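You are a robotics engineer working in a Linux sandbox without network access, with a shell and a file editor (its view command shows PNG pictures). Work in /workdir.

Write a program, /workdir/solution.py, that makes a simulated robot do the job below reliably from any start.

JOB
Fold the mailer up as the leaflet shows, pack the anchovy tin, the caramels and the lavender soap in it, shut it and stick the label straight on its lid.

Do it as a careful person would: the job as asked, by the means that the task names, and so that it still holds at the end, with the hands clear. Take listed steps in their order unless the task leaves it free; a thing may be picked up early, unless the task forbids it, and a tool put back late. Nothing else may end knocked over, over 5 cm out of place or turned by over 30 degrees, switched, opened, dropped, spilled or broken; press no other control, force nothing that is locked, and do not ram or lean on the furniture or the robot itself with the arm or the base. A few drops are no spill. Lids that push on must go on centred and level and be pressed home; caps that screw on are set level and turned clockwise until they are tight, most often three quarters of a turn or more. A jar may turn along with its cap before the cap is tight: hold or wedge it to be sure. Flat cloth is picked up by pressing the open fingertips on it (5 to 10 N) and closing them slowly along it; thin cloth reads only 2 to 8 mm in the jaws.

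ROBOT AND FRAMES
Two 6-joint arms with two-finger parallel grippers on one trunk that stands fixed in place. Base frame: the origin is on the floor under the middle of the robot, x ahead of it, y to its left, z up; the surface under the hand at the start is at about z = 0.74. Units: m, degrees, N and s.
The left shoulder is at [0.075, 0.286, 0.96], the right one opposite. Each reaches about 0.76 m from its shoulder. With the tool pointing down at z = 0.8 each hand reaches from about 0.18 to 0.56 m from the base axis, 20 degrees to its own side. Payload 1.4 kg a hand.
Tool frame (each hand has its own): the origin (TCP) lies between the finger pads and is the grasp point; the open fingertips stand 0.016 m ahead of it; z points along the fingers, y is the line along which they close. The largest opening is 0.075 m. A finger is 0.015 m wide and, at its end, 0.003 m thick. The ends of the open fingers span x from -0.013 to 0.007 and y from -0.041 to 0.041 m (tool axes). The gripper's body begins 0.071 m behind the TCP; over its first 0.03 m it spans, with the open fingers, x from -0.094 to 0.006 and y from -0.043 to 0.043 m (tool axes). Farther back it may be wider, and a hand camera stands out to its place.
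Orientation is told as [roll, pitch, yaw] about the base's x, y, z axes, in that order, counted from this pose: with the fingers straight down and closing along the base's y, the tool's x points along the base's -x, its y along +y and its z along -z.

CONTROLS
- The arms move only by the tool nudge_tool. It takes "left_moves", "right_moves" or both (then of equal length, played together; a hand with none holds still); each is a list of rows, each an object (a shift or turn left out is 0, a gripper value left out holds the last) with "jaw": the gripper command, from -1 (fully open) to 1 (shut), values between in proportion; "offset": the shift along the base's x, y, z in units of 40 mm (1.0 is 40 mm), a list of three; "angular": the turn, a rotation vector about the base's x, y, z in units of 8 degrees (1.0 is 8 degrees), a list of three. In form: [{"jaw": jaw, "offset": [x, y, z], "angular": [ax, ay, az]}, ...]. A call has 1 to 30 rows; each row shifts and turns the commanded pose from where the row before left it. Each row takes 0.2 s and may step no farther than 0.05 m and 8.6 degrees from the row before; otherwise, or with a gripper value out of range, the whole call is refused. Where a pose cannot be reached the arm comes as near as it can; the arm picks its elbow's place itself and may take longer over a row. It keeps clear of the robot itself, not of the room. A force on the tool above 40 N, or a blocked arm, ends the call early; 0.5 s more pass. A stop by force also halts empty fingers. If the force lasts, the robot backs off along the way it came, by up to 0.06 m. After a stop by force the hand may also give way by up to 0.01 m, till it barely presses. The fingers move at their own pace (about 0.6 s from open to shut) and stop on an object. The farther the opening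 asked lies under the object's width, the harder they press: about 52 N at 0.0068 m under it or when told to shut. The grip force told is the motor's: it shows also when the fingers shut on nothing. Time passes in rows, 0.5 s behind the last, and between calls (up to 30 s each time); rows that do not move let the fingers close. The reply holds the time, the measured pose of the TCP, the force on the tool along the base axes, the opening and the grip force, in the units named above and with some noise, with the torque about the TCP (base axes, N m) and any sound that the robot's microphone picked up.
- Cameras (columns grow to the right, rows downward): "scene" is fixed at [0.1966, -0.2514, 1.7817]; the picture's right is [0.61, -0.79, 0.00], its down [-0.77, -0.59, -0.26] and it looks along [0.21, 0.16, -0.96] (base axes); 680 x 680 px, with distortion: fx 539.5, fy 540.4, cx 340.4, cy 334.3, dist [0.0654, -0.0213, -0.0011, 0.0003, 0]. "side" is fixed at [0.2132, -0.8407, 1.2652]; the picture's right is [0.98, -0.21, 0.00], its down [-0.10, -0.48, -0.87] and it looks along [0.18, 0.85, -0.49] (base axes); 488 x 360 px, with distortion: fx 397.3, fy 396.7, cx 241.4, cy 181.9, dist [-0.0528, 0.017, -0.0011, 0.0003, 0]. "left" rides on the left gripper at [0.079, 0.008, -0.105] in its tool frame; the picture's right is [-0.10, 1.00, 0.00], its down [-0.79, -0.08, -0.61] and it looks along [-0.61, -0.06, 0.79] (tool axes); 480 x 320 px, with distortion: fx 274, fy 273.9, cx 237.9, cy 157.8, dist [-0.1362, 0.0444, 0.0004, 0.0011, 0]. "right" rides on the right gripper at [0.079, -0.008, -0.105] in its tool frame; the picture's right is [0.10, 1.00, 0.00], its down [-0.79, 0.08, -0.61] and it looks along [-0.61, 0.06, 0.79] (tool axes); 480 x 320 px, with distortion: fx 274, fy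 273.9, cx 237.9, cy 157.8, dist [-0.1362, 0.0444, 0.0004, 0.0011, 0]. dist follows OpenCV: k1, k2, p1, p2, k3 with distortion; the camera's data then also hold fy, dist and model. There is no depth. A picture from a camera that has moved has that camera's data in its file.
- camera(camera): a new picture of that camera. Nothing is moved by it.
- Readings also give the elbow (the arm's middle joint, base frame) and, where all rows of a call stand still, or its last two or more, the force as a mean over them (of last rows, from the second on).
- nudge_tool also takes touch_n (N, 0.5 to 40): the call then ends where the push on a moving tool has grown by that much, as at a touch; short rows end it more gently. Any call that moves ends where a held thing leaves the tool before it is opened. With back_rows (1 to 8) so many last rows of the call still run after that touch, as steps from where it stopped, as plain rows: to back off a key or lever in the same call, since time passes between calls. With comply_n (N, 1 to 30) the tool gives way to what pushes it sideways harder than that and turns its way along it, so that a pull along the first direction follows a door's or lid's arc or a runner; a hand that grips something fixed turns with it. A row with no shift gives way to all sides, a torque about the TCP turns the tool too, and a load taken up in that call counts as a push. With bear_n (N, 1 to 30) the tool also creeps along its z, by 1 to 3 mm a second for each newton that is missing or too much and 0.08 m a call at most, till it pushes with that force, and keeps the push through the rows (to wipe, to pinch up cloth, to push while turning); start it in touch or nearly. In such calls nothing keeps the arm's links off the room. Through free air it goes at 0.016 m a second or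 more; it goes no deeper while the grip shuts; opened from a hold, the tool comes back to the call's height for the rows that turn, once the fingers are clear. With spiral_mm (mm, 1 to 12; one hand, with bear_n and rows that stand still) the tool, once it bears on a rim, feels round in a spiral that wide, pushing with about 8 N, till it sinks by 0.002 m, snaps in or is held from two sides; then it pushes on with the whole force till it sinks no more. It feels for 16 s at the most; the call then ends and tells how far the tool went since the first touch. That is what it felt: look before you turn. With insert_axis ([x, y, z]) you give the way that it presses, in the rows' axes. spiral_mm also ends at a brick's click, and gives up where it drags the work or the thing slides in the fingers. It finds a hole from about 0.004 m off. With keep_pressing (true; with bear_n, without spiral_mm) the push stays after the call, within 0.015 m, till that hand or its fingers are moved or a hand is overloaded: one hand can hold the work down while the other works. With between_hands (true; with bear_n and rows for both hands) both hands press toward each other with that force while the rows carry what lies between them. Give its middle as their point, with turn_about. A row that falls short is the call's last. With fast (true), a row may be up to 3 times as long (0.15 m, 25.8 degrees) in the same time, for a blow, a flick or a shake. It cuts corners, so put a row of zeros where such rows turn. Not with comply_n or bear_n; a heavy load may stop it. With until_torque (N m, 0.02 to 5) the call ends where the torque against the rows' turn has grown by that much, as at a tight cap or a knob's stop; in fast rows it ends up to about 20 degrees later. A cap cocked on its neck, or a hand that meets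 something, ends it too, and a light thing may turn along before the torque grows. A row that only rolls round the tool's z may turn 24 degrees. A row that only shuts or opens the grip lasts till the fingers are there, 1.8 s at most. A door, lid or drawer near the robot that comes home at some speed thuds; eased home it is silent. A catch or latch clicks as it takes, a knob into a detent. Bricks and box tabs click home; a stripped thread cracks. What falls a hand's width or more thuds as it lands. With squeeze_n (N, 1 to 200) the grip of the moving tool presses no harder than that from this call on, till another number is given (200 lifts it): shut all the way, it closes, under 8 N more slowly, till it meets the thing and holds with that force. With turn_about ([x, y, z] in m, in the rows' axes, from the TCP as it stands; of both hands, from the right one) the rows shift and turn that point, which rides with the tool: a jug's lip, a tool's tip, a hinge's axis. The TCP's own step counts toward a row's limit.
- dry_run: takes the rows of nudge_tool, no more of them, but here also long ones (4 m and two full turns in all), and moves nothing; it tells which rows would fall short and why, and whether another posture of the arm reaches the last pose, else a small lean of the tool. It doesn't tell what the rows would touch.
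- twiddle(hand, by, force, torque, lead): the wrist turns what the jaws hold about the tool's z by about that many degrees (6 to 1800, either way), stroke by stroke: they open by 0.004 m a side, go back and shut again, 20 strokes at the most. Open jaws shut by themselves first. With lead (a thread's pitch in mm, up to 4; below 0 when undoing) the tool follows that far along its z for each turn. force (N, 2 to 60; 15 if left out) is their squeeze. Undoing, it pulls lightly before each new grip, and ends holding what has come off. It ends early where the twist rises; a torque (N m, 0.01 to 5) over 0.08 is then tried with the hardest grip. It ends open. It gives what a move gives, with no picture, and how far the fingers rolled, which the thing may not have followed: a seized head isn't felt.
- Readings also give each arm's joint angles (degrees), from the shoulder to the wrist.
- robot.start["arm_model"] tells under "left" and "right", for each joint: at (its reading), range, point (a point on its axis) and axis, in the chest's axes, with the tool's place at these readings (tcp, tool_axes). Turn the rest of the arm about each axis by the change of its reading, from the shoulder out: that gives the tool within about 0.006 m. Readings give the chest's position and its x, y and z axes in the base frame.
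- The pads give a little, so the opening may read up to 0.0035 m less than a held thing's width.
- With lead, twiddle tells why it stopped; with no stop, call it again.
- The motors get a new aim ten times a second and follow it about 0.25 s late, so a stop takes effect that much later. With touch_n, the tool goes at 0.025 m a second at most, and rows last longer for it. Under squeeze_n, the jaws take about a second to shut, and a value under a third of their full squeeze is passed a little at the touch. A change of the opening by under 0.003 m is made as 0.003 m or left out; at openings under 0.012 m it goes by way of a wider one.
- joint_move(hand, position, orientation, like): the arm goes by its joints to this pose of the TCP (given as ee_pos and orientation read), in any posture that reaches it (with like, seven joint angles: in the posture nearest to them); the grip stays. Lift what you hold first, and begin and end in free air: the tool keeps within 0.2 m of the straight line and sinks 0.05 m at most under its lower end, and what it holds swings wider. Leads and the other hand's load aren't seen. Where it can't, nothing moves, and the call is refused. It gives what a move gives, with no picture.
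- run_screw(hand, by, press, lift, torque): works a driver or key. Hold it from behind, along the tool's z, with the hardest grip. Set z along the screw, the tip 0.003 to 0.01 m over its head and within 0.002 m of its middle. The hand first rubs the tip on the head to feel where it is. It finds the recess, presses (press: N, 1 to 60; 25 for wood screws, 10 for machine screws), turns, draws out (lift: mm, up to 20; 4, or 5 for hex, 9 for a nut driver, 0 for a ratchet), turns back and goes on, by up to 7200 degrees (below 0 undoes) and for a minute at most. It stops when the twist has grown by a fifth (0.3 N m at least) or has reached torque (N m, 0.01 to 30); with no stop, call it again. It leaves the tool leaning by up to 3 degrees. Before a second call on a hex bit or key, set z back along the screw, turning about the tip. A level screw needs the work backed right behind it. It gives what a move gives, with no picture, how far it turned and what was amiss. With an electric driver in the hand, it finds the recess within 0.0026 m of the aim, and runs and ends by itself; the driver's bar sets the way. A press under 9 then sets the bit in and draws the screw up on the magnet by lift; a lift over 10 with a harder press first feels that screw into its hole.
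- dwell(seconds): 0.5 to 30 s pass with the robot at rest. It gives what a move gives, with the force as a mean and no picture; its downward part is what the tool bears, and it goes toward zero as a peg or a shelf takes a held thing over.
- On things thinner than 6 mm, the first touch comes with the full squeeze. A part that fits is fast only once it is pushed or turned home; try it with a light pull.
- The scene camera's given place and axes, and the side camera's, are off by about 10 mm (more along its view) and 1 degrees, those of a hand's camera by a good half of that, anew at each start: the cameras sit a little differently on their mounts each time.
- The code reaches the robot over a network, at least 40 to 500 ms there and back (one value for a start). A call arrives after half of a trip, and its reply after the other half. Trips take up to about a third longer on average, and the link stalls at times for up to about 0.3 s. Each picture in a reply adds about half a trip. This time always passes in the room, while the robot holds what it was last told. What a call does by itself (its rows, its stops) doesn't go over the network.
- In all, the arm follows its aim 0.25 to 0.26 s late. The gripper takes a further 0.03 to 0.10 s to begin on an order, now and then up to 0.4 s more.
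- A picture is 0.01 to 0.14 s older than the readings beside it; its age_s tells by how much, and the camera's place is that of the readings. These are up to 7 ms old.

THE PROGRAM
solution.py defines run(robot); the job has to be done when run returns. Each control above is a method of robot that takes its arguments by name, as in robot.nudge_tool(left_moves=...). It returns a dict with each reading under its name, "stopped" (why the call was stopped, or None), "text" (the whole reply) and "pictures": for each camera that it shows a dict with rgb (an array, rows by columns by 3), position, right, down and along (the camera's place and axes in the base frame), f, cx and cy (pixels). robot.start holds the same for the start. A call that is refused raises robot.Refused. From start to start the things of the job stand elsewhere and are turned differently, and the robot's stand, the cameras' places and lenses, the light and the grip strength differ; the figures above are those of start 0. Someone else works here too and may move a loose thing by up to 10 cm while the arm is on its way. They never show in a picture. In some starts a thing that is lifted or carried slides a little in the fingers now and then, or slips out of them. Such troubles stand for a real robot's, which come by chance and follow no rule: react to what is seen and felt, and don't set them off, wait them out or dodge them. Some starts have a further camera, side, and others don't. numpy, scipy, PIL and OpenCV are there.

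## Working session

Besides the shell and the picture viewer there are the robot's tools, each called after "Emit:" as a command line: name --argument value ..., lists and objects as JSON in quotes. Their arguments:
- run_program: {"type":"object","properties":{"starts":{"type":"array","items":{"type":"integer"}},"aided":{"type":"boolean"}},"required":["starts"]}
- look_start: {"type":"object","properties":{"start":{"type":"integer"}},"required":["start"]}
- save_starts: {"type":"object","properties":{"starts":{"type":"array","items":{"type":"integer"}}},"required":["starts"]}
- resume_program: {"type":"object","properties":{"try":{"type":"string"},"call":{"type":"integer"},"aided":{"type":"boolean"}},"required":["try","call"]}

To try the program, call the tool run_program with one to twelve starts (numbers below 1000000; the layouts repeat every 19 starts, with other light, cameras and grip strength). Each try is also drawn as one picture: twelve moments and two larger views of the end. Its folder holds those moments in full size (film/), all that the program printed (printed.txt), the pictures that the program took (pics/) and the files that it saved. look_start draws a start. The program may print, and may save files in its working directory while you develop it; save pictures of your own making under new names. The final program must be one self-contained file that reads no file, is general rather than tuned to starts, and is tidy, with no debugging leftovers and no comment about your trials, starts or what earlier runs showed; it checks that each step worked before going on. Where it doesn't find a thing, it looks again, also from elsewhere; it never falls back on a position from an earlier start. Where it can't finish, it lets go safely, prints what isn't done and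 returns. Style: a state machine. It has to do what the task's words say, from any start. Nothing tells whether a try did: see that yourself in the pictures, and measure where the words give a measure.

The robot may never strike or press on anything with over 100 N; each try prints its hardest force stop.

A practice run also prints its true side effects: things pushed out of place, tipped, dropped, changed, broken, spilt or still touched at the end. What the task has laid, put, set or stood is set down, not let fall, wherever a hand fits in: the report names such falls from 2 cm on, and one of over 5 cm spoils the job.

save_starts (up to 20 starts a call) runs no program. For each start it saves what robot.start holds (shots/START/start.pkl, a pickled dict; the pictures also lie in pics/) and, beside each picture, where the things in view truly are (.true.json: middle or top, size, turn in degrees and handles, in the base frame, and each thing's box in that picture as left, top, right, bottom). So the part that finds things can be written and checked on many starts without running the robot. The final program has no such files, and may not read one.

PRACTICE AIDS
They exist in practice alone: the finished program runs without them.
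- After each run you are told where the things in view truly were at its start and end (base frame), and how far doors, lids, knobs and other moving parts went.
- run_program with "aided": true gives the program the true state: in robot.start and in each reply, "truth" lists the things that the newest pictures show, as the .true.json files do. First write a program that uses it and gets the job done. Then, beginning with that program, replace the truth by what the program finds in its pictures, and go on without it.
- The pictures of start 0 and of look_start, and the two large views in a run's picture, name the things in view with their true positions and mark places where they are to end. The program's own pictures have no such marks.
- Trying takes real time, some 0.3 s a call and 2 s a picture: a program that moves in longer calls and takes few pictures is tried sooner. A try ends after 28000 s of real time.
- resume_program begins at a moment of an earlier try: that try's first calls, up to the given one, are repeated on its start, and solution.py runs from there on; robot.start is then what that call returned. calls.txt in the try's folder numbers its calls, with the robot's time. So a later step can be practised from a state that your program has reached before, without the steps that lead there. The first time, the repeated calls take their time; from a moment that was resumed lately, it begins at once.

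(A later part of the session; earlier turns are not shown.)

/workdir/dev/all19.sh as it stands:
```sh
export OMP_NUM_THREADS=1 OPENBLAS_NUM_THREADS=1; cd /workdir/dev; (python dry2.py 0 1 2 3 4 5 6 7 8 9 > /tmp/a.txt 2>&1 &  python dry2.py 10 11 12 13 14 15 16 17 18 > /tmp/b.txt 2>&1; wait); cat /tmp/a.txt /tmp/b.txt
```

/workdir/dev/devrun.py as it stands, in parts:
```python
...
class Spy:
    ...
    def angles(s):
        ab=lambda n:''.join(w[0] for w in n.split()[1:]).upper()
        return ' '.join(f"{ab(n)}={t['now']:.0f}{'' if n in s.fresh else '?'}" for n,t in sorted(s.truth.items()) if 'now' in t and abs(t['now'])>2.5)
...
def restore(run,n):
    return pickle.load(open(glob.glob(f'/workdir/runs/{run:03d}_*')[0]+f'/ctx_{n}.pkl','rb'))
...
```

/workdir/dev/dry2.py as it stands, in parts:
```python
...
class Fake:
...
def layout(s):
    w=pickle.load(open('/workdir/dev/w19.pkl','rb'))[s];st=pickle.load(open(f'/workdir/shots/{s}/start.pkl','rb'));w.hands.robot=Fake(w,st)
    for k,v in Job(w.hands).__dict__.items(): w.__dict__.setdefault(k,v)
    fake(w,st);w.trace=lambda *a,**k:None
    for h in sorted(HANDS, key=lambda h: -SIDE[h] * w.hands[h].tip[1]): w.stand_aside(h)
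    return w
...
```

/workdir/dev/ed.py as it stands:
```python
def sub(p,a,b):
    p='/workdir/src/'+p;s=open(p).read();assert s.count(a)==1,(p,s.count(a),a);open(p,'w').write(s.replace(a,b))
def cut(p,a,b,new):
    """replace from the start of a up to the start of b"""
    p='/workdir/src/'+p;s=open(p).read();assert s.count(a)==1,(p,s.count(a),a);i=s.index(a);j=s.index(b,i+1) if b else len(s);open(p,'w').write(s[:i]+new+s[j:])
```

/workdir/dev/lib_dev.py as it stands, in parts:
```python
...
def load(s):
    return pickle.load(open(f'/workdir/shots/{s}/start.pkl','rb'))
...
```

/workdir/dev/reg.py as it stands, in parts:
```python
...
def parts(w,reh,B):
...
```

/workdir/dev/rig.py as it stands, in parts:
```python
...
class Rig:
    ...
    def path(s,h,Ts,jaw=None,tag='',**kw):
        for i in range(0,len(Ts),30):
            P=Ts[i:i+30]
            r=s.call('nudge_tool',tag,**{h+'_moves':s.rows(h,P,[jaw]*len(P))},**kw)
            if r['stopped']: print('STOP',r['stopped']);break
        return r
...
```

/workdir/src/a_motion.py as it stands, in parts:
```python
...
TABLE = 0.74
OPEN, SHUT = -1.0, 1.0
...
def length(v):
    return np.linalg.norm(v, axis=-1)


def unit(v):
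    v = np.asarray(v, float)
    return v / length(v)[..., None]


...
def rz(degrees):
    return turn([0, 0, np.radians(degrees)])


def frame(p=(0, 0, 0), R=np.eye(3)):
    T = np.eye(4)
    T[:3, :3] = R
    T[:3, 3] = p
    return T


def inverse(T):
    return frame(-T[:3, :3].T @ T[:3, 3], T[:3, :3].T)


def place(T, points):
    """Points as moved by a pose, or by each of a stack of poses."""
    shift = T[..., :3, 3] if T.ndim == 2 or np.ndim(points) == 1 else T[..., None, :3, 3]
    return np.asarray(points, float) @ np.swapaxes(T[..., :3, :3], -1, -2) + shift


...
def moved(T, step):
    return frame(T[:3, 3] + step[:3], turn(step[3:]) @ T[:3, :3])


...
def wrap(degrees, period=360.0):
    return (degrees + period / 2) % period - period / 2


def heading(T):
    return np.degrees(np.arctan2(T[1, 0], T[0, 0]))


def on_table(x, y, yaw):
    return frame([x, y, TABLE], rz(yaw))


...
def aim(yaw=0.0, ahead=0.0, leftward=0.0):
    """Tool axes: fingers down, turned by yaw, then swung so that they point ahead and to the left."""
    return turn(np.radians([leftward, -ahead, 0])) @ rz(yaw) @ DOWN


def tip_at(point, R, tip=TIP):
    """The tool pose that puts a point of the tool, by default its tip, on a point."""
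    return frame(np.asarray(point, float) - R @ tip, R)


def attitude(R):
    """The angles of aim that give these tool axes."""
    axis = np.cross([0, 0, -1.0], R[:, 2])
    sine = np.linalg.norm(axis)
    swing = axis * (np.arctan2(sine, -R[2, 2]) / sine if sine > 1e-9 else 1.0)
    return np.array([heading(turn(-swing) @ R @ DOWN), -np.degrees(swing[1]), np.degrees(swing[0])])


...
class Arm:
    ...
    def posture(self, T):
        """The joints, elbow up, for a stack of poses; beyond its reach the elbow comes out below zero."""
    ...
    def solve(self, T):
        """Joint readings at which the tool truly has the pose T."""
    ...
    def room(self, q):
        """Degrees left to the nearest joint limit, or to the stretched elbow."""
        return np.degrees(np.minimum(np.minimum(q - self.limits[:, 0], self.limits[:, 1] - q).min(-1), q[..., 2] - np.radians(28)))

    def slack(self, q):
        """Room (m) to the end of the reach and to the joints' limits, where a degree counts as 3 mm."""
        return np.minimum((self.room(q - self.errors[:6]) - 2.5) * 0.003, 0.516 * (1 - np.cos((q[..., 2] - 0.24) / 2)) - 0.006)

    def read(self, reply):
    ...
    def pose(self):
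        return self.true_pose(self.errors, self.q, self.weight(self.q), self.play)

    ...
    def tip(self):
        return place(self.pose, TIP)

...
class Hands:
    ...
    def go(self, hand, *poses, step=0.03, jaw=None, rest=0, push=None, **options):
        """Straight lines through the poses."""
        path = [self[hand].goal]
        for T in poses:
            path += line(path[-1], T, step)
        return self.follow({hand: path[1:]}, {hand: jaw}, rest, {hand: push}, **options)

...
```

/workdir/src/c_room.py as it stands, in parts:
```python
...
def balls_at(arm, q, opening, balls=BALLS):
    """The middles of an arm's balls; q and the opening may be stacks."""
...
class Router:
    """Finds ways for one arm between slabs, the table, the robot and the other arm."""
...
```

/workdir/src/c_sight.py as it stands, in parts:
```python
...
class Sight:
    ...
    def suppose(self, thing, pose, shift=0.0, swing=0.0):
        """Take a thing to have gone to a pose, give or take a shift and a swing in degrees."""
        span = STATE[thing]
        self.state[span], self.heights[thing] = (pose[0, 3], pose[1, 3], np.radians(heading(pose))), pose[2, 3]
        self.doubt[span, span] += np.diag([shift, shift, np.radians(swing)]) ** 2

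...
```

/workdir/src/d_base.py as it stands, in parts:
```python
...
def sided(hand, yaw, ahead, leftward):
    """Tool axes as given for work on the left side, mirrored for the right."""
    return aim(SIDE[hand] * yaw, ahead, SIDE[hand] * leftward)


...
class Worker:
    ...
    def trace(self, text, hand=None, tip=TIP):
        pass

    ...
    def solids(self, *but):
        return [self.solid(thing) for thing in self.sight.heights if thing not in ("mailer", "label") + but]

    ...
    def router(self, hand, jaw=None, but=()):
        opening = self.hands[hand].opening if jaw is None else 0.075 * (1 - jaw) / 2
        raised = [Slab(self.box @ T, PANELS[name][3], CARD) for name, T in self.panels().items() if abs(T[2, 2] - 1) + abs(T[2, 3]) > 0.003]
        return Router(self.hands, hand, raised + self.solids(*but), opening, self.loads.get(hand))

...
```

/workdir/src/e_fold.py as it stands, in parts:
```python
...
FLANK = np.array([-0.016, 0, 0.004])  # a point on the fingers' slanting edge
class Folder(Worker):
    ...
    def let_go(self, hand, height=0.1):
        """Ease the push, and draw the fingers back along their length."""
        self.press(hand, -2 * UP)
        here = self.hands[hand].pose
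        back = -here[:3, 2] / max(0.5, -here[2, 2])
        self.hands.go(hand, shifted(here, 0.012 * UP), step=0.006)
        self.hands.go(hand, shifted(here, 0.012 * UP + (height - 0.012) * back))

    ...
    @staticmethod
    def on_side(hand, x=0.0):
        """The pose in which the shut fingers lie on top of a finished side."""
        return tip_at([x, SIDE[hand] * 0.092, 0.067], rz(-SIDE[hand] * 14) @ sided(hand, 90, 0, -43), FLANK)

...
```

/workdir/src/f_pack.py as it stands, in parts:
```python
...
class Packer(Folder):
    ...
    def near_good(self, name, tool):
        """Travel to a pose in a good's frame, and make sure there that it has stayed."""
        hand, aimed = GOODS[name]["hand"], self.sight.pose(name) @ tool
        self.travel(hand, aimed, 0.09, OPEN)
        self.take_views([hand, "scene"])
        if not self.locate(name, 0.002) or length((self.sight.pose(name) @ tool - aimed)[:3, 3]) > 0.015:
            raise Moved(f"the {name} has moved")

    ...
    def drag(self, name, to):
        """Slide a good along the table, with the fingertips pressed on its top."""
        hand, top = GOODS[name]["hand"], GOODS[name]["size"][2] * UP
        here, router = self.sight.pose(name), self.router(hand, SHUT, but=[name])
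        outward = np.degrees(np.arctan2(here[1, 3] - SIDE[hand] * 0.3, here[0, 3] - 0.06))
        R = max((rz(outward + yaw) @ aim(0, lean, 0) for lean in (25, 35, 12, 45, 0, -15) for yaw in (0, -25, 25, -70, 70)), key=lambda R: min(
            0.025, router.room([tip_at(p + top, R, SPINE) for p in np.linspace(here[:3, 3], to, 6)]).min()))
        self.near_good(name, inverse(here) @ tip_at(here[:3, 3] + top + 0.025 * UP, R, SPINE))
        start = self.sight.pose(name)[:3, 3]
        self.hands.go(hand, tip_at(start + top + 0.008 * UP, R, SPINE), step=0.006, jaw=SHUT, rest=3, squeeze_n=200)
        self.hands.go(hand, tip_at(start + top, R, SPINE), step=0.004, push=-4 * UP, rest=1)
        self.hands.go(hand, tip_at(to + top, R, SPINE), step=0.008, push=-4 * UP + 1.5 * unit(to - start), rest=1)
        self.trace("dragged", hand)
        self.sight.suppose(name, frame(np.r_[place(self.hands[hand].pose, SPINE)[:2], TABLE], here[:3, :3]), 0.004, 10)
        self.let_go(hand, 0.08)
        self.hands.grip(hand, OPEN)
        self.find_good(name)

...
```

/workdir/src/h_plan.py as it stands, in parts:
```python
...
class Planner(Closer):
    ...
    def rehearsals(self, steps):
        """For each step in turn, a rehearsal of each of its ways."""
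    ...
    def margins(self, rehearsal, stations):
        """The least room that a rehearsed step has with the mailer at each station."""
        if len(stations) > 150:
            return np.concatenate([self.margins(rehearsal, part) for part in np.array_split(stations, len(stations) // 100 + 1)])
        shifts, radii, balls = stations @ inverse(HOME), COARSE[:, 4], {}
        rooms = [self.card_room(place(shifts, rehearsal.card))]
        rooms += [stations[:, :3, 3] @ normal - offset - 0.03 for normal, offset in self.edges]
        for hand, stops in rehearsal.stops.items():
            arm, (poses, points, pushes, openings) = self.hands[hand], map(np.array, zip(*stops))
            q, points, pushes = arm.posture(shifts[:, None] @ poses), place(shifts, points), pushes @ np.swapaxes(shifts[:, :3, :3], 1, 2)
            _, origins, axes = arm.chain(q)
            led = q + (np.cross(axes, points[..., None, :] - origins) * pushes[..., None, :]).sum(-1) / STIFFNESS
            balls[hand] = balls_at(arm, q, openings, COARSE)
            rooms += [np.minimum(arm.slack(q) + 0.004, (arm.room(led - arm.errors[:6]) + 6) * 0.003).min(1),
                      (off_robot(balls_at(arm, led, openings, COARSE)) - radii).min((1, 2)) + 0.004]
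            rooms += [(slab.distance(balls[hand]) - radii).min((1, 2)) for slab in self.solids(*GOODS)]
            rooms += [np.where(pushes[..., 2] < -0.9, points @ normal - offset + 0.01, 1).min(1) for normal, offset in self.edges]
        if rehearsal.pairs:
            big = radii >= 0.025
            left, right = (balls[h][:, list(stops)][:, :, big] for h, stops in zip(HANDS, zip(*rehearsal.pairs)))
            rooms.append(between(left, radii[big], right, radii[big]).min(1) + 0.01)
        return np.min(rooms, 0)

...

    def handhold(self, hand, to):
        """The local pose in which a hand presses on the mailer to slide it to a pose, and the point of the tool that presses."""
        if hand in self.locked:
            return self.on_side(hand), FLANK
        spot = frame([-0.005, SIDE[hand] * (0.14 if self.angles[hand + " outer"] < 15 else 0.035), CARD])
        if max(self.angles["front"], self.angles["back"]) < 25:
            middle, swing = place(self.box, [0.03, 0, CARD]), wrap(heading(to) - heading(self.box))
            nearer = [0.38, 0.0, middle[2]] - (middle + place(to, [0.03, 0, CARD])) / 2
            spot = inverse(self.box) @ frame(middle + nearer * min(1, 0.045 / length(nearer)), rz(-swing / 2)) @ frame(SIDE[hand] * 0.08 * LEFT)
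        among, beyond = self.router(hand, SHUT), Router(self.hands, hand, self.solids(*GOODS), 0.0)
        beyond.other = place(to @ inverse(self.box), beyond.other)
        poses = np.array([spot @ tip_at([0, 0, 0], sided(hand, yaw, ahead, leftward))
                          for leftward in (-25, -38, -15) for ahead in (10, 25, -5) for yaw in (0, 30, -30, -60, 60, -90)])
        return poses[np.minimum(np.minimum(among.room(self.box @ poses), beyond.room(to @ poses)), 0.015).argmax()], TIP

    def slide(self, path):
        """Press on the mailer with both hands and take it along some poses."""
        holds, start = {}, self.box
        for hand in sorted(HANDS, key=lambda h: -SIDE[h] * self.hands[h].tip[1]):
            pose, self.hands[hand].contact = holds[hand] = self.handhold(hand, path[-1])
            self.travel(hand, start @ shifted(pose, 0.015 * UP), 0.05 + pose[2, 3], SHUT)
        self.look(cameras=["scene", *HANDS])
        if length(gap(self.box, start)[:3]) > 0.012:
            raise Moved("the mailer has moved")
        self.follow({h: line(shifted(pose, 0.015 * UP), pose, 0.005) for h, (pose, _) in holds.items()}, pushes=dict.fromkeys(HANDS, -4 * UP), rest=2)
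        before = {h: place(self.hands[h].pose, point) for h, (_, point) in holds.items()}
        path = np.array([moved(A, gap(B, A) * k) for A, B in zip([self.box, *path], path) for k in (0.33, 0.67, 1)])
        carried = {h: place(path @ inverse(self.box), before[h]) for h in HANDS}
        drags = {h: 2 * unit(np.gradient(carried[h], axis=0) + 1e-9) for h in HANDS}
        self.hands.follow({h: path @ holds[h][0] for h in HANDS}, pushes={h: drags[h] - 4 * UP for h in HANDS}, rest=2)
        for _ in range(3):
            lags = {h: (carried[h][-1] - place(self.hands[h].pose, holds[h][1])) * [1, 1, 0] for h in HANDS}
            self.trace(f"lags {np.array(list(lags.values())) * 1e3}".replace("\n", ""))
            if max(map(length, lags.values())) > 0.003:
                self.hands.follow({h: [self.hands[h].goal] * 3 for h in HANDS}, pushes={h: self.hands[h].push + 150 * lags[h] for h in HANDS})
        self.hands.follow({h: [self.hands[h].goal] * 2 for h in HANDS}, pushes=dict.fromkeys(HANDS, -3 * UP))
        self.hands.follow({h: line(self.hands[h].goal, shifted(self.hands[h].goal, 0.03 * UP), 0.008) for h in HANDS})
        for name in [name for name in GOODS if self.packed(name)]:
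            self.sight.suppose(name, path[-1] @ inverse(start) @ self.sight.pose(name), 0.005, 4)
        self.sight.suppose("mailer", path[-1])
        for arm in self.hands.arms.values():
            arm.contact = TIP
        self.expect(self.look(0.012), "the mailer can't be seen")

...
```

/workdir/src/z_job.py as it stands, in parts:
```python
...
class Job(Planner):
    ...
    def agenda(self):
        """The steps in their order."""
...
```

```bash
cd /workdir/dev; python - <<'EOF'
from ed import *
sub('e_fold.py','''    def on_side(hand, x=0.0):''','''    def on_side(hand, x=0.0, twist=14.0):''')
sub('e_fold.py','rz(-SIDE[hand] * 14) @','rz(-SIDE[hand] * twist) @')
cut('h_plan.py','    def handhold(','    def slide','''    def handhold(self, hand, to):
        """The local pose in which a hand presses on the mailer to slide it to a pose, and the point of the tool that presses."""
        spot = frame([-0.005, SIDE[hand] * (0.14 if self.angles[hand + " outer"] < 15 else 0.035), CARD])
        if max(self.angles["front"], self.angles["back"]) < 25:
            middle, swing = place(self.box, [0.03, 0, CARD]), wrap(heading(to) - heading(self.box))
            nearer = [0.38, 0.0, middle[2]] - (middle + place(to, [0.03, 0, CARD])) / 2
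            spot = inverse(self.box) @ frame(middle + nearer * min(1, 0.045 / length(nearer)), rz(-swing / 2)) @ frame(SIDE[hand] * 0.08 * LEFT)
        poses, point = [spot @ tip_at([0, 0, 0], sided(hand, yaw, ahead, leftward))
                        for leftward in (-25, -38, -15) for ahead in (10, 25, -5) for yaw in (0, 30, -30, -60, 60, -90)], TIP
        if hand in self.locked:
            poses, point = [self.on_side(hand, -0.005, twist) for twist in (14, 28, 0, 42, -14)], FLANK
        among, beyond = self.router(hand, SHUT), Router(self.hands, hand, self.solids(*GOODS), 0.0)
        beyond.other = place(to @ inverse(self.box), beyond.other)
        rooms = np.minimum(among.room(self.box @ frame(0.012 * UP) @ poses), beyond.room(to @ poses))
        return poses[np.minimum(rooms, 0.015 if point is TIP else 0.008).argmax()], point

''')
EOF
cat > t30.py <<'EOF'
from dry2 import *
import sol
_plan=Arm.plan
def plan(self,path,push=None):
    try: return _plan(self,path,push)
    except Trouble:
        for T in path[::max(1,len(path)//8)]+path[-1:]: print(place(T,TIP)*1e3,attitude(T[:3,:3]),np.degrees(self.solve(T)),self.slack(self.posture(T))*1e3)
        raise
Arm.plan=plan
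for s in map(int,sys.argv[1:]):
    w=layout(s);state='choosing'
    try:
        while state!='finishing': state=getattr(w,state)()
    except Trouble as e: print(e,w.box[:2,3]*1e3,heading(w.box),{n:(w.sight.pose(n)[:2,3]*1e3,round(heading(w.sight.pose(n)))) for n in w.sight.heights})
EOF
export OMP_NUM_THREADS=1 OPENBLAS_NUM_THREADS=1; python t30.py 5 > /tmp/a.txt & python t30.py 7; wait; cat /tmp/a.txt
```

```text
[ 318.9 -157.3  893.6] [24.3  9.4 13.4] [ 23.4   4.5 116.6  45.6  81.9   0.7] 119.92691318128401
[ 347.8 -154.5  887.3] [23.6 10.9 12.8] [ 22.4   9.7 112.2  43.8  82.8   0.3] 125.46373128078017
[ 376.6 -151.8  880.9] [22.9 12.3 12.2] [ 21.5  15.  107.4  42.4  83.6   0.1] 129.75733957737677
[ 405.5 -149.1  874.5] [22.2 13.8 11.6] [ 20.7  20.2 102.2  41.5  84.5  -0.1] 132.80350836774966
[ 434.4 -146.3  868.2] [21.5 15.2 11. ] [20.  25.4 96.4 40.9 85.3 -0.1] 125.40906070943225
[ 463.3 -143.6  861.8] [20.8 16.7 10.4] [19.4 30.7 90.1 40.8 86.2 -0.1] 107.28775772119421
[ 492.1 -140.9  855.5] [20.1 18.1  9.8] [18.8 36.2 83.1 41.2 87.  -0.1] 88.61388263102405
[ 521.  -138.1  849.1] [19.4 19.5  9.2] [18.3 41.9 75.2 42.2 87.8  0. ] 69.44588082441362
[ 549.9 -135.4  842.7] [18.7 21.   8.6] [17.9 48.2 66.1 44.  88.7  0.1] 49.83334217731979
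[ 578.8 -132.7  836.4] [18.  22.4  8. ] [17.5 55.3 54.9 46.9 89.5  0.3] 29.818159320920863
[ 607.6 -129.9  830. ] [17.3 23.9  7.4] [17.2 64.6 39.  52.3 90.3  0.5] 9.435235390482942
[ 617.5 -126.9  807.8] [17.3 23.9  7.4] [17.2 70.3 32.9 52.7 90.3  0.5] 4.1862200704524835
[ 627.4 -123.8  785.5] [17.3 23.9  7.4] [17.2 79.1 20.3 56.5 90.3  0.5] -8.603773543647078
[ 627.4 -123.8  785.5] [17.3 23.9  7.4] [17.2 79.1 20.3 56.5 90.3  0.5] -8.603773543647078
the right hand can't reach [ 0.6 -0.1  0.8] [360.  90.] 0.0 {'mailer': (array([360.,  90.]), 0), 'feeder': (array([ 440.5, -218.4]), 26), 'lavender soap': (array([ 622.3, -125.4]), 86), 'leaflet': (array([689., 122.]), 4), 'anchovy tin': (array([364., 144.]), 0), 'caramels': (array([364.,  33.]), 0)}
[ 318.1 -225.3  910.3] [28.2  8.1 17.6] [  7.3   1.7 115.9  54.5  74.  -17.2] 94.05100136324937
[ 326.2 -200.6  920.7] [31.4  8.3 21.3] [ 10.1   2.9 113.   54.5  71.1 -17. ] 94.05737609806732
[ 334.2 -176.   931. ] [34.7  8.4 24.9] [ 12.7   4.1 110.1  54.1  68.2 -16.9] 95.5130740619538
[ 342.3 -151.3  941.4] [37.9  8.6 28.5] [ 15.2   5.4 107.2  53.2  65.5 -16.7] 98.38181640725398
[ 350.4 -126.6  951.7] [41.1  8.7 32.2] [ 17.5   6.8 104.4  51.8  63.  -16.5] 102.6405367397051
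[ 358.5 -101.9  962.1] [44.3  8.8 35.8] [ 19.7   8.3 101.7  50.   60.6 -16.2] 108.27412578219418
[366.6 -77.2 972.4] [47.5  9.  39.4] [ 21.8   9.9  99.   47.7  58.4 -15.9] 115.26873044350667
[378.  -64.1 968.7] [53.4  6.9 38.1] [ 23.7  14.9  92.8  50.6  59.4 -20.5] 107.23322220354845
[389.4 -50.9 964.9] [59.2  4.8 36.8] [ 25.5  20.2  86.1  53.9  60.1 -25.3] 97.61827488700685
[400.8 -37.7 961.2] [65.   2.7 35.4] [ 27.   25.7  78.6  57.9  60.7 -30.3] 82.08575137790928
[412.2 -24.5 957.5] [70.8  0.6 34.1] [ 28.3  31.6  70.1  62.6  61.2 -35.4] 62.728349268719285
[423.6 -11.4 953.7] [76.7 -1.5 32.7] [ 29.5  38.1  60.1  68.2  61.5 -40.7] 43.1195926899921
[435.    1.8 950. ] [82.5 -3.6 31.4] [ 30.5  45.9  47.3  75.4  61.7 -46.1] 23.30570127057919
[446.5  15.  946.3] [88.3 -5.7 30.1] [ 31.4  58.6  24.5  87.8  61.9 -51.6] 3.319910683756368
[446.5  15.  946.3] [88.3 -5.7 30.1] [ 31.4  58.6  24.5  87.8  61.9 -51.6] 3.319910683756368
[446.5  15.  946.3] [88.3 -5.7 30.1] [ 31.4  58.6  24.5  87.8  61.9 -51.6] 3.319910683756368
the right hand can't reach [0.4 0.  1. ] [380.   0.] 0.0 {'mailer': (array([380.,   0.]), 0), 'feeder': (array([ 451.9, -411.6]), -4), 'leaflet': (array([ 683., -136.]), 0), 'anchovy tin': (array([384.,  54.]), 0), 'caramels': (array([384., -57.]), 0), 'lavender soap': (array([384.,  -3.]), 0)}
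```

```bash
cd /workdir/dev; python - <<'EOF'
from ed import *
sub('a_motion.py','q[..., 2] - np.radians(28)','q[..., 2] - np.radians(20)')
sub('a_motion.py','/ 2)) - 0.006)','/ 2)) - 0.008)')
sub('h_plan.py','(arm.room(led - arm.errors[:6]) + 6) * 0.003','(arm.room(led - arm.errors[:6]) + 4) * 0.003')
cut('f_pack.py','        R = max((rz(outward','        self.let_go(hand, 0.08)','''        axes = [rz(outward + yaw) @ aim(roll, lean, 0) for roll in (0, 70, -70) for yaw in (0, -25, 25, -70, 70) for lean in (25, 35, 12, 48, 0, -15)]
        points = np.vstack([np.linspace(here[:3, 3], to, 6), here[:3, 3] + 0.05 * UP]) + top
        R = max(axes, key=lambda R: min(0.02, router.room([tip_at(p, R) for p in points]).min()))
        self.near_good(name, inverse(here) @ tip_at(here[:3, 3] + top + 0.025 * UP, R))
        start = self.sight.pose(name)[:3, 3]
        self.hands.go(hand, tip_at(start + top + 0.01 * UP, R), step=0.006, jaw=SHUT, rest=3, squeeze_n=200)
        self.hands.go(hand, tip_at(start + top, R), step=0.004, push=-4 * UP, rest=1)
        self.hands.go(hand, tip_at(to + top, R), step=0.008, push=-4 * UP + 1.5 * unit(to - start), rest=1)
        self.trace("dragged", hand)
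        self.sight.suppose(name, frame(np.r_[self.hands[hand].tip[:2], TABLE], here[:3, :3]), 0.004, 10)
''')
EOF
bash all19.sh
```

```text
L0 [417.2 -56.7] 1: <[380.  90.] 0 in 9> clr-a drag clr-c drag w b f b e e e e s s s s p p p w w <[360.  30.] -8 in 5> t l l 679 calls 22s
L1 [276.9 174.4] -14: <[340. 210.] 24 in 10> clr-a drag w7 b f11 b e <[340.   0.] -16 in 21> clr-l drag e e <[340. 180.] 0 in 11> e s <[380. 210.] 8 in 5> s s s p p <[360.  30.] -8 in 12> p w w t l l 790 calls 38s
L2 [342.1 135.5] 36: <[360. 150.] 24 in 4> clr-a drag w b f b e <[380. 150.] -8 in 7> e e <[380. -60.] 0 in 12> clr-l drag e s s s s p p p w w t l l 697 calls 30s
L3 [393.  -42.7] 148: <[380. -30.] 40 in 21> clr-a drag clr-c drag w b <[380.  30.] 0 in 9> f b e e e e s s s s p p p drag w w t <[380.  30.] -16 in 4> l l 732 calls 28s
L4 [266.7  39.7] -9: <[340. 210.] 32 in 21> clr-a drag clr-c drag w7 b <[380. 120.] 0 in 10> f b e e e e s s s s p p p drag w w11 <[380.  30.] -16 in 7> t l l 754 calls 26s
L5 [388.5 -56.9] -12: <[380.   0.] 0 in 5> clr-a drag clr-c drag w b f b e e e e s s s s p p p w w t <[380.   0.] -8 in 3> l l 671 calls 19s
L6 [476.1 120.2] 6: <[460. 120.] 8 in 2> w <[380. -60.] 0 in 14> b f b e e clr-l drag e e s s s s p p drag p w w t l l 690 calls 29s
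L7 [387.6  73.1] -3: <[380. 150.] 8 in 6> clr-a drag clr-c drag w14 b f b e e <[300. 210.] 8 in 7> e e s11 <[360.  90.] 0 in 9> s s s p p p drag w w t10 <[360.  30.] -8 in 5> l l why {} [[ 12.4  -5.9 124.5  50.4  78.1 -11.5]]
why {'joint': 22, 'robot': -10} [[ 25.1  -7.7 165.2 -22.6 104.3 -90.7]]
TROUBLE the right hand has no room at [ 0.4 -0.3  0.9] ['stick_label', 'peel_label'] 682 calls 31s
L8 [407.5  66.6] -28: <[400.  60.] 0 in 6> w b f b e e <[340. 120.] 0 in 6> e e s s9 s s10 p p p w <[360.  30.] -8 in 7> w t l l 661 calls 24s
L9 [387.6  44.5] -26: w b f <[380.  60.] 0 in 6> clr-a drag b e e e e s s s s p p drag p w w t10 <[360.  30.] -8 in 4> l l 668 calls 26s
L10 [382.6 159. ] 3: <[400. 150.] 8 in 3> w b f <[380. -60.] 0 in 15> clr-l drag b e e e e s s s s p p p w w t l l 680 calls 28s
L11 [367.9 108.4] 52: <[380. 120.] 40 in 4> clr-c drag w b <[380. 120.] 0 in 9> f b e e e15 e s s s s p p p w w12 <[360.  30.] -8 in 7> t l l 682 calls 28s
L12 [380.   52.3] -15: w b f clr-a drag b <[380. -30.] 0 in 6> e e e e s s s s p p p w w t l l 646 calls 24s
L13 [409.5  95.7] 126: <[400. 120.] 40 in 20> w b <[380. -60.] 0 in 20> clr-l drag f b e e e e s s s s p p p w w t l l 721 calls 27s
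L14 [398.1  75.4] -17: w <[400.  90.] -24 in 3> b f <[380. 120.] 0 in 6> clr-a drag b e e e e s s s s p p drag p w w14 <[360.  30.] -8 in 7> t l l 682 calls 33s
L15 [460.5  16.9] -96: <[400.  30.] 0 in 19> clr-c drag w b f b e e e e s s s s p p p w w t8 <[380.   0.] -8 in 4> l l 678 calls 17s
L16 [413.7 114.9] 67: <[380. 120.] 24 in 9> w b f b e <[380. 150.] 0 in 6> e e e s s11 s s11 p drag p p7 w w7 <[380.  30.] -16 in 9> t l l 688 calls 26s
L17 [383.7 -45.1] 37: w b <[380. -30.] 0 in 8> f b e e e e s s s s p p p w w t l l 645 calls 26s
L18 [396.7 132.3] -10: <[400. 120.] 0 in 3> clr-c w b f b e e e7 e7 s11 s s s p p p drag w <[400. 120.] 8 in 3> w <[380.  30.] -16 in 8> t l l why {} [[ 11.5  -1.5 120.4  50.3  77.9 -12.4]]
why {'joint': 9, 'robot': -26} [[ 30.7 -16.9 169.6 -13.4 115.8 -77.6]]
TROUBLE the right hand has no room at [ 0.3 -0.3  0.9] ['stick_label', 'peel_label'] 654 calls 22s
```

Emit:
resume_program --try "069_start5" --call 58 --aided true

```text
start 5: the program ran to its end; ended at 338 s after 175 calls; force stops 0; side effects: gp box front is still touched; gp box back is still touched; picture: runs/071_start5/film.png
truly, at the start (base frame, m): mailer middle [0.387, -0.059, 0.741], turned -102.0 degrees; anchovy tin middle [0.393, 0.273, 0.749], turned -74.0 degrees; mailer inside top [0.391, -0.06, 0.743], turned -102.0 degrees; caramels middle [0.613, 0.199, 0.749], turned 107.0 degrees; lavender soap middle [0.326, -0.37, 0.749], turned 77.0 degrees; label middle [0.448, -0.416, 0.815], turned -95.0 degrees; mailer left front ear middle [0.326, 0.078, 0.741], turned to -0.0 degrees (shut 90.0, open 0.0); mailer front wall middle [0.299, -0.04, 0.741], turned to 0.0 degrees (shut 90.0, open 0.0); mailer left outer wall middle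 [0.415, 0.068, 0.741], turned to -0.0 degrees (shut 90.0, open 0.0); mailer right front ear middle [0.274, -0.159, 0.741], turned to -0.0 degrees (shut 90.0, open 0.0); mailer left wall top middle [0.422, 0.102, 0.741], turned to 0.0 degrees (shut 90.0, open 0.0); mailer right outer wall middle [0.359, -0.186, 0.741], turned to -0.0 degrees (shut 90.0, open 0.0); mailer right wall top middle [0.352, -0.22, 0.741], turned to 0.0 degrees (shut 90.0, open 0.0); mailer left inner wall middle [0.429, 0.135, 0.741], turned to 0.0 degrees (shut 90.0, open 0.0); mailer right inner wall middle [0.345, -0.254, 0.741], turned to 0.0 degrees (shut 90.0, open 0.0); mailer right back ear middle [0.448, -0.197, 0.741], turned to 0.0 degrees (shut 90.0, open 0.0)
truly, at the end (base frame, m): mailer middle [0.412, 0.141, 0.751], turned -88.0 degrees; anchovy tin middle [0.505, 0.567, 0.749], turned -73.0 degrees; mailer inside top [0.416, 0.141, 0.752], turned -88.0 degrees; caramels middle [0.305, 0.545, 0.749], turned 107.0 degrees; lavender soap middle [0.326, -0.37, 0.749], turned 77.0 degrees; label middle [0.448, -0.416, 0.815], turned -95.0 degrees; mailer back wall middle [0.502, 0.144, 0.741], turned to 9.7 degrees (shut 90.0, open 0.0); mailer front wall middle [0.324, 0.138, 0.769], turned to 4.3 degrees (shut 90.0, open 0.0); mailer left back ear middle [0.497, 0.265, 0.742], turned to 0.0 degrees (shut 90.0, open 0.0); mailer lid middle [0.591, 0.147, 0.741], turned to 0.0 degrees (shut 90.0, open 0.0); mailer right front ear middle [0.328, 0.017, 0.769], turned to 0.0 degrees (shut 90.0, open 0.0); mailer left lid wing middle [0.588, 0.257, 0.742], turned to 0.1 degrees (shut 90.0, open 0.0); mailer left outer wall middle [0.408, 0.271, 0.752], turned to 1.7 degrees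 (shut 90.0, open 0.0); mailer right outer wall middle [0.416, 0.011, 0.752], turned to 1.6 degrees (shut 90.0, open 0.0); mailer right back ear middle [0.504, 0.023, 0.742], turned to 0.0 degrees (shut 90.0, open 0.0); mailer left front ear middle [0.321, 0.26, 0.769], turned to 0.0 degrees (shut 90.0, open 0.0)
truly, parts that move: mailer left front ear turns from 90 (shut) to 0 (open) degrees: -0 at the start, -0 to -0 on the way, 0 at the end; mailer front wall turns from 90 (shut) to 0 (open) degrees: 0 at the start, 0 to 4.3 on the way, 4.3 at the end; mailer left outer wall turns from 90 (shut) to 0 (open) degrees: -0 at the start, -0 to 1.7 on the way, 1.7 at the end; mailer right front ear turns from 90 (shut) to 0 (open) degrees: -0 at the start, -0 to -0 on the way, 0 at the end; mailer left wall top turns from 90 (shut) to 0 (open) degrees: 0 at the start, 0 to 0.1 on the way, 0.1 at the end; mailer right outer wall turns from 90 (shut) to 0 (open) degrees: -0 at the start, -0 to 1.6 on the way, 1.6 at the end; mailer right wall top turns from 90 (shut) to 0 (open) degrees: 0 at the start, 0 to 0.1 on the way, 0.1 at the end; mailer left inner wall turns from 90 (shut) to 0 (open) degrees: 0 at the start, 0 to 0 on the way, 0 at the end
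 -1.7]
  [226] swing 2 force 0.5 r [-117.   -36.     1.9] miss [-3.7 -0.   4.6] felt [ 7.3 -0.2  2. ]
  [227] swing 4 force 0.5 r [-117.1  -36.5    4.1] miss [-3.4  0.5  8.8] felt [ 7.1 -0.6  3.5]
  [228] swing 9 force 1.5 r [-115.6  -36.3   20.7] miss [-3.2  0.3  7.7] felt [ 7.6 -0.1  2.7]
  [229] swing 9 force 1.9 r [-115.5  -36.3   22.2] miss [-3.3  0.3  6.2] felt [7.7 0.  2.4]
  [230] swing 14 force 2.1 r [-113.2  -36.4   35.7] miss [-2.6  0.4  8.2] felt [ 7.7 -0.2  2.9]
  [231] swing 14 force 2.5 r [-113.1  -36.4   36.1] miss [-2.7  0.4  7.7] felt [ 7.8 -0.1  3. ]
  [232] swing 14 force 2.8 r [-113.   -36.6   36.4] miss [-2.8  0.6  7.4] felt [ 7.9 -0.1  3.2]
   [233] >> right hand out of reach, approached as far as the arm can: row 1 (row 1: the arm would meet the other arm; short by 0.004 m and 0.0 degrees)
Traceback (most recent call last):
  File "/workdir/dev/rig2.py", line 67, in drive
    else: state=getattr(w,state)()
                ~~~~~~~~~~~~~~~~^^
  File "/workdir/src/z_job.py", line 78, in working
    getattr(self, self.step.moves)(*self.way)
    ~~~~~~~~~~~~~~~~~~~~~~~~~~~~~~^^^^^^^^^^^
  File "/workdir/src/e_fold.py", line 124, in crease_walls
    self.swing(hand, "back", lift, prying, 1.5, most=3, step=6, gain=50, rows=4)
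    ~~~~~~~~~~^^^^^^^^^^^^^^^^^^^^^^^^^^^^^^^^^^^^^^^^^^^^^^^^^^^^^^^^^^^^^^^^^^
  File "/workdir/src/e_fold.py", line 69, in swing
    self.follow({hand: poses}, pushes={hand: [p + force * n for p, n in zip(pushes, normals)]})
    ~~~~~~~~~~~^^^^^^^^^^^^^^^^^^^^^^^^^^^^^^^^^^^^^^^^^^^^^^^^^^^^^^^^^^^^^^^^^^^^^^^^^^^^^^^^
  File "/workdir/src/d_base.py", line 195, in follow
    return self.hands.follow({h: [self.box @ T for T in path] for h, path in paths.items()}, jaws,
           ~~~~~~~~~~~~~~~~~^^^^^^^^^^^^^^^^^^^^^^^^^^^^^^^^^^^^^^^^^^^^^^^^^^^^^^^^^^^^^^^^^^^^^^
  File "/workdir/src/a_motion.py", line 398, in follow
    return self.send({h: c + c[-1:] * rest for h, c in commands.items()}, jaws, **options)
           ~~~~~~~~~^^^^^^^^^^^^^^^^^^^^^^^^^^^^^^^^^^^^^^^^^^^^^^^^^^^^^^^^^^^^^^^^^^^^^^
  File "/workdir/src/a_motion.py", line 378, in send
    raise Trouble("an arm fell short of its path")
sol.Trouble: an arm fell short of its path
END working 233 BW=10 FW=4 | 412 141 751 y2 t10
```

```bash
cd /workdir; ls runs | tail -3; cut -c1-170 runs/071_start5/printed.txt | grep -v "locate\|^ *File\|^    " | head -90
```

```text
069_start5
070_start5
071_start5
  [58] rooms [4.1 4.1]
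  [58] station for 6 steps, worth 21
  [58] to [400. 150.] 8 in 18
  [58] clearing anchovy tin
  [62] SEE anchovy tin  382 277 y107.0 err -11 4 1.0 0.1s
  [66] SEE anchovy tin  381 277 y106.7 err -12 4 0.7 0.1s
  [70] dragged l [-22.7 635.8  21.6] miss [-8.9 -1.6 -3.6] felt [-1.   1.6 -3.9]
  [78] SEE anchovy tin  488 574 y107.4 err -17 7 0.4 0.1s
  [80] clearing caramels
  [84] SEE caramels  602 208 y108.0 err -11 9 1.0 0.1s
  [88] SEE caramels  602 210 y107.8 err -11 11 0.8 0.1s
  [93] dragged l [-215.5  569.6   20.7] miss [-6.3  0.7 -2.7] felt [-2.2  1.8 -3.8]
  [101] SEE caramels  286 549 y107.9 err -19 4 0.9 0.1s
  [110] SEE mailer  381 -51 y-11.0 err -6 8 1.0 0.2s
  [112] lags [[-12.5   2.1  -0. ] [ -8.6  -2.2   0. ]]
  [113] lags [[-9.   1.7 -0. ] [-8.1 -1.8  0. ]]
  [114] lags [[-4.5  1.7 -0. ] [-6.7 -1.5  0. ]]
  [121] SEE mailer  350 -5 y-4.5 err -7 7 1.5 0.3s
  [130] SEE mailer  350 -5 y-4.4 err -7 7 1.6 0.2s
  [132] lags [[-6.5  0.1 -0. ] [-7.  -2.   0. ]]
  [133] lags [[-6.2  0.2 -0. ] [-6.6 -2.1  0. ]]
  [134] lags [[-5.7  0.1 -0. ] [-6.2 -1.8  0. ]]
  [141] SEE mailer  368 56 y1.7 err -9 8 1.7 0.3s
  [150] SEE mailer  368 55 y1.7 err -9 7 1.7 0.2s
  [152] lags [[-8.1 -0.  -0. ] [-9.  -3.4  0. ]]
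  [153] lags [[-7.7 -0.1 -0. ] [-8.5 -3.3  0. ]]
  [154] lags [[-6.6 -0.3  0. ] [-7.6 -3.1  0. ]]
  [161] SEE mailer  392 133 y-1.2 err -10 7 0.8 0.3s
  [170] SEE mailer  392 133 y-1.1 err -10 7 0.9 0.2s
  [172] lags [[ -2.4   1.7   0. ] [-10.4  -5.6  -0. ]]
  [173] lags [[-2.3  1.6  0. ] [-9.9 -5.3  0. ]]
  [174] lags [[-2.2  1.4  0. ] [-8.1 -4.6  0. ]]
  [181] SEE mailer  398 147 y1.4 err -11 8 1.4 0.3s
  [190] SEE mailer  398 147 y1.4 err -11 8 1.4 0.2s
  [192] lags [[-3.   0.2  0. ] [-3.2 -2.9 -0. ]]
  [193] lags [[-2.7  0.2  0. ] [-3.3 -2.8  0. ]]
  [194] lags [[-2.7  0.1  0. ] [-3.1 -2.6  0. ]]
  [201] SEE mailer  400 149 y2.9 err -11 8 0.9 0.3s
  [207] rooms [   2.  -114.9]
  [207] == crease the front and back walls ('right',)
  [212] SEE mailer  400 149 y2.9 err -11 8 0.9 0.2s
  [217] SEE mailer  400 149 y2.9 err -11 8 0.9 0.2s
  [221] down r [-133.4  -37.9    0.3] miss [ 3.6  1.9 -0.3] felt [ 0.2 -0.  -1.8]
  [224] edge r [-117.6  -36.2    0.9] miss [-3.2  0.2 -0.7] felt [ 7.6  0.3 -1.7]
  [226] swing 2 force 0.5 r [-117.   -36.     1.9] miss [-3.7 -0.   4.6] felt [ 7.3 -0.2  2. ]
  [227] swing 4 force 0.5 r [-117.1  -36.5    4.1] miss [-3.4  0.5  8.8] felt [ 7.1 -0.6  3.5]
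  [228] swing 9 force 1.5 r [-115.6  -36.3   20.7] miss [-3.2  0.3  7.7] felt [ 7.6 -0.1  2.7]
  [229] swing 9 force 1.9 r [-115.5  -36.3   22.2] miss [-3.3  0.3  6.2] felt [7.7 0.  2.4]
  [230] swing 14 force 2.1 r [-113.2  -36.4   35.7] miss [-2.6  0.4  8.2] felt [ 7.7 -0.2  2.9]
  [231] swing 14 force 2.5 r [-113.1  -36.4   36.1] miss [-2.7  0.4  7.7] felt [ 7.8 -0.1  3. ]
  [232] swing 14 force 2.8 r [-113.   -36.6   36.4] miss [-2.8  0.6  7.4] felt [ 7.9 -0.1  3.2]
   [233] >> right hand out of reach, approached as far as the arm can: row 1 (row 1: the arm would meet the other arm; short by 0.004 m and 0.0 degrees)
Traceback (most recent call last):
sol.Trouble: an arm fell short of its path
END working 233 BW=10 FW=4 | 412 141 751 y2 t10
```

View /workdir/runs/071_start5/film.png

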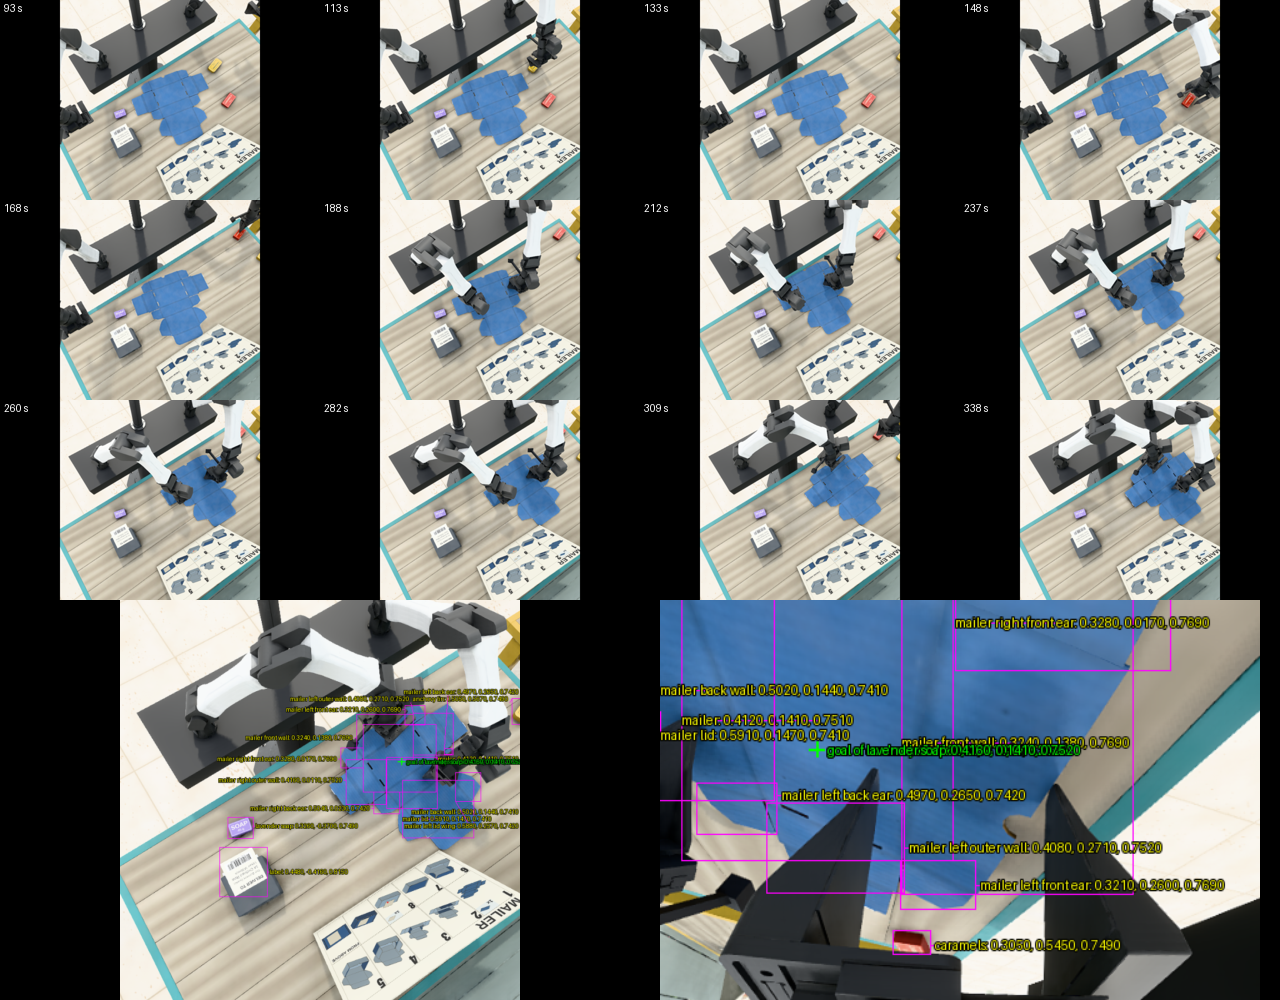

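```bash
cd /workdir/dev; cat > t31.py <<'EOF'
from reg import *
w,_=restore(69,58);w.__class__=Job;st=pickle.load(open('/workdir/shots/5/start.pkl','rb'));w.hands.robot=Fake(w,st)
for k,v in Job(w.hands).__dict__.items(): w.__dict__.setdefault(k,v)
steps=w.agenda()
for P in ((.38,0,0),(.38,.03,0),(.40,.15,8),(.40,.149,2.9)):
    B=on_table(*P);print(P,[(s.moves[-5:],round(m*1e3),parts(w,r,B)) for s,ways in zip(steps,w.rehearsals(steps)) for m,r in [max(((w.margins(r,B[None])[0],r) for r in ways),key=lambda t:t[0])] if m<0.018][:6])
log=pickle.load(open('/workdir/runs/071_start5/log.pkl','rb'));r=log[-1]['r'];print(r['text'][:900])
for a in w.hands.arms.values(): a.read(r)
b={h:balls_at(a,a.q,a.opening) for h,a in w.hands.arms.items()}
d=length(b['left'][:,None]-b['right'])-RADII[:,None]-RADII;i,j=np.unravel_index(d.argmin(),d.shape);print(d.min()*1e3,BALLS[i]*1e3,BALLS[j]*1e3)
EOF
python t31.py
```

```text
(0.38, 0, 0) [('walls', 12, 'rbody3r13@19/47'), ('t_lid', 5, 'rJ3=80@0/15')]
(0.38, 0.03, 0) [('walls', 12, 'rbody3r13@19/47'), ('t_lid', -40, 'rJ2=9@0/15')]
(0.4, 0.15, 8) [('d_ear', -175, 'rJ2=-36@1/21'), ('pack', 6, 'rJ2=36@1/2'), ('_wing', -111, 'rJ2=-15@1/23'), ('_tuck', -305, 'rJ2=-80@2/14'), ('t_lid', -454, 'rJ2=-129@0/15'), ('label', -254, 'rJ2=-63@11/47')]
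(0.4, 0.149, 2.9) [('walls', 2, 'hands'), ('d_ear', 17, 'lJ5=-111@5/6'), ('d_ear', -54, 'rJ2=4@1/21'), ('d_ear', 11, 'lJ3=84@0/21'), ('pack', 2, 'rJ2=31@1/2'), ('_wing', 3, 'rJ2=33@1/23')]
clock: 337.9
left_ee_pos: [0.5006, 0.1727, 0.7553]
left_orientation: [-19.9, -37.8, -64.3]
left_ft_force: [-1.8, 0.3, 24.4]
left_wrist_torque: [0.06, 0.05, -0.02]
left_opening: 0.0
left_grip_force: 40.2
left_joint angles: [5.8, 58.2, 0.0, 73.9, 47.1, 48.0, -65.0]
left_elbow: [0.3029, 0.275, 1.0991]
right_ee_pos: [0.3379, 0.1001, 0.7975]
right_orientation: [-5.9, -11.9, 97.1]
right_ft_force: [-8.8, -1.5, -4.1]
right_wrist_torque: [0.01, 0.04, -0.13]
right_opening: 0.075
right_grip_force: 1.2
right_joint angles: [57.5, 51.9, 0.0, 70.9, 44.3, 87.1, -38.7]
right_elbow: [0.1828, -0.1081, 1.1229]
right hand out of reach, approached as far as the arm can: row 1 (row 1: the arm would meet the other arm; short by 0.004 m and 0.0 degrees)
right joints allow a turn about the tool's z of: [0.0, -70.0]
chest position: [-0.0006, -0.0002, 0.9599]
chest axes: [[1.0, 0.0, 0.0006], [0.0, 1.0, 0.0001], [-0
68.1242285574246 [   0. -125.    0.    7.   50.    0.] [1000.   70.    0.  -67.   31.    0.]
```

```bash
cd /workdir/dev; cat > t32.py <<'EOF'
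from reg import *
w,_=restore(69,58)
log=pickle.load(open('/workdir/runs/071_start5/log.pkl','rb'))
cmd={h:w.hands[h].command for h in HANDS}
for L in log:
    if L['name']=='nudge_tool':
        for h in HANDS:
            for k,row in enumerate(L['kw'].get(h+'_moves',[])):
                cmd[h]=moved(cmd[h],np.r_[np.array(row['offset'])*0.04,np.radians(row['angular'])*8])
                if L['n']>=230:
                    for a in w.hands.arms.values(): a.read(L['r'])
                    c={g:balls_at(a,a.posture(cmd[g]),a.opening) for g,a in w.hands.arms.items()};b={g:balls_at(a,a.q,a.opening) for g,a in w.hands.arms.items()}
                    out=[]
                    for X,Y in((c,c),(b,c)):
                        d=length(X['left'][:,None]-Y['right'])-RADII[:,None]-RADII;i,j=np.unravel_index(d.argmin(),d.shape);out+=[round(d.min()*1e3),(BALLS[i,:5]*1e3).astype(int),(BALLS[j,:5]*1e3).astype(int)]
                    print(L['n'],k,*out)
EOF
python t32.py | tail -9; grep -l "would meet" /workdir/runs/*/printed.txt | head -20
```

```text
230 3 34 [   0 -165    0    7   50] [1000   70    0  -67   31] 43 [   0 -125    0    7   50] [1000   70    0  -67   31]
231 0 34 [   0 -165    0    7   50] [1000   70    0  -67   31] 43 [   0 -125    0    7   50] [1000   70    0  -67   31]
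231 1 34 [   0 -165    0    7   50] [1000   70    0  -67   31] 43 [   0 -125    0    7   50] [1000   70    0  -67   31]
232 0 34 [   0 -165    0    7   50] [1000   70    0  -67   31] 43 [   0 -125    0    7   50] [1000   70    0  -67   31]
232 1 34 [   0 -165    0    7   50] [1000   70    0  -67   31] 43 [   0 -125    0    7   50] [1000   70    0  -67   31]
233 0 34 [   0 -200    0    7   50] [1000   70    0  -67   31] 42 [   0 -125    0    7   50] [1000   70    0  -67   31]
233 1 33 [   0 -200    0    7   50] [1000   70    0  -67   31] 41 [   0 -165    0    7   50] [1000   70    0  -67   31]
233 2 33 [   0 -200    0    7   50] [1000   70    0  -67   31] 40 [   0 -165    0    7   50] [1000   70    0  -67   31]
233 3 32 [   0 -200    0    7   50] [1000   70    0  -67   31] 39 [   0 -165    0    7   50] [1000   70    0  -67   31]
/workdir/runs/012_start5/printed.txt
/workdir/runs/013_start5/printed.txt
/workdir/runs/018_start5/printed.txt
/workdir/runs/022_start5/printed.txt
/workdir/runs/026_start5/printed.txt
/workdir/runs/027_start5/printed.txt
/workdir/runs/029_start5/printed.txt
/workdir/runs/045_start5/printed.txt
/workdir/runs/071_start5/printed.txt
```

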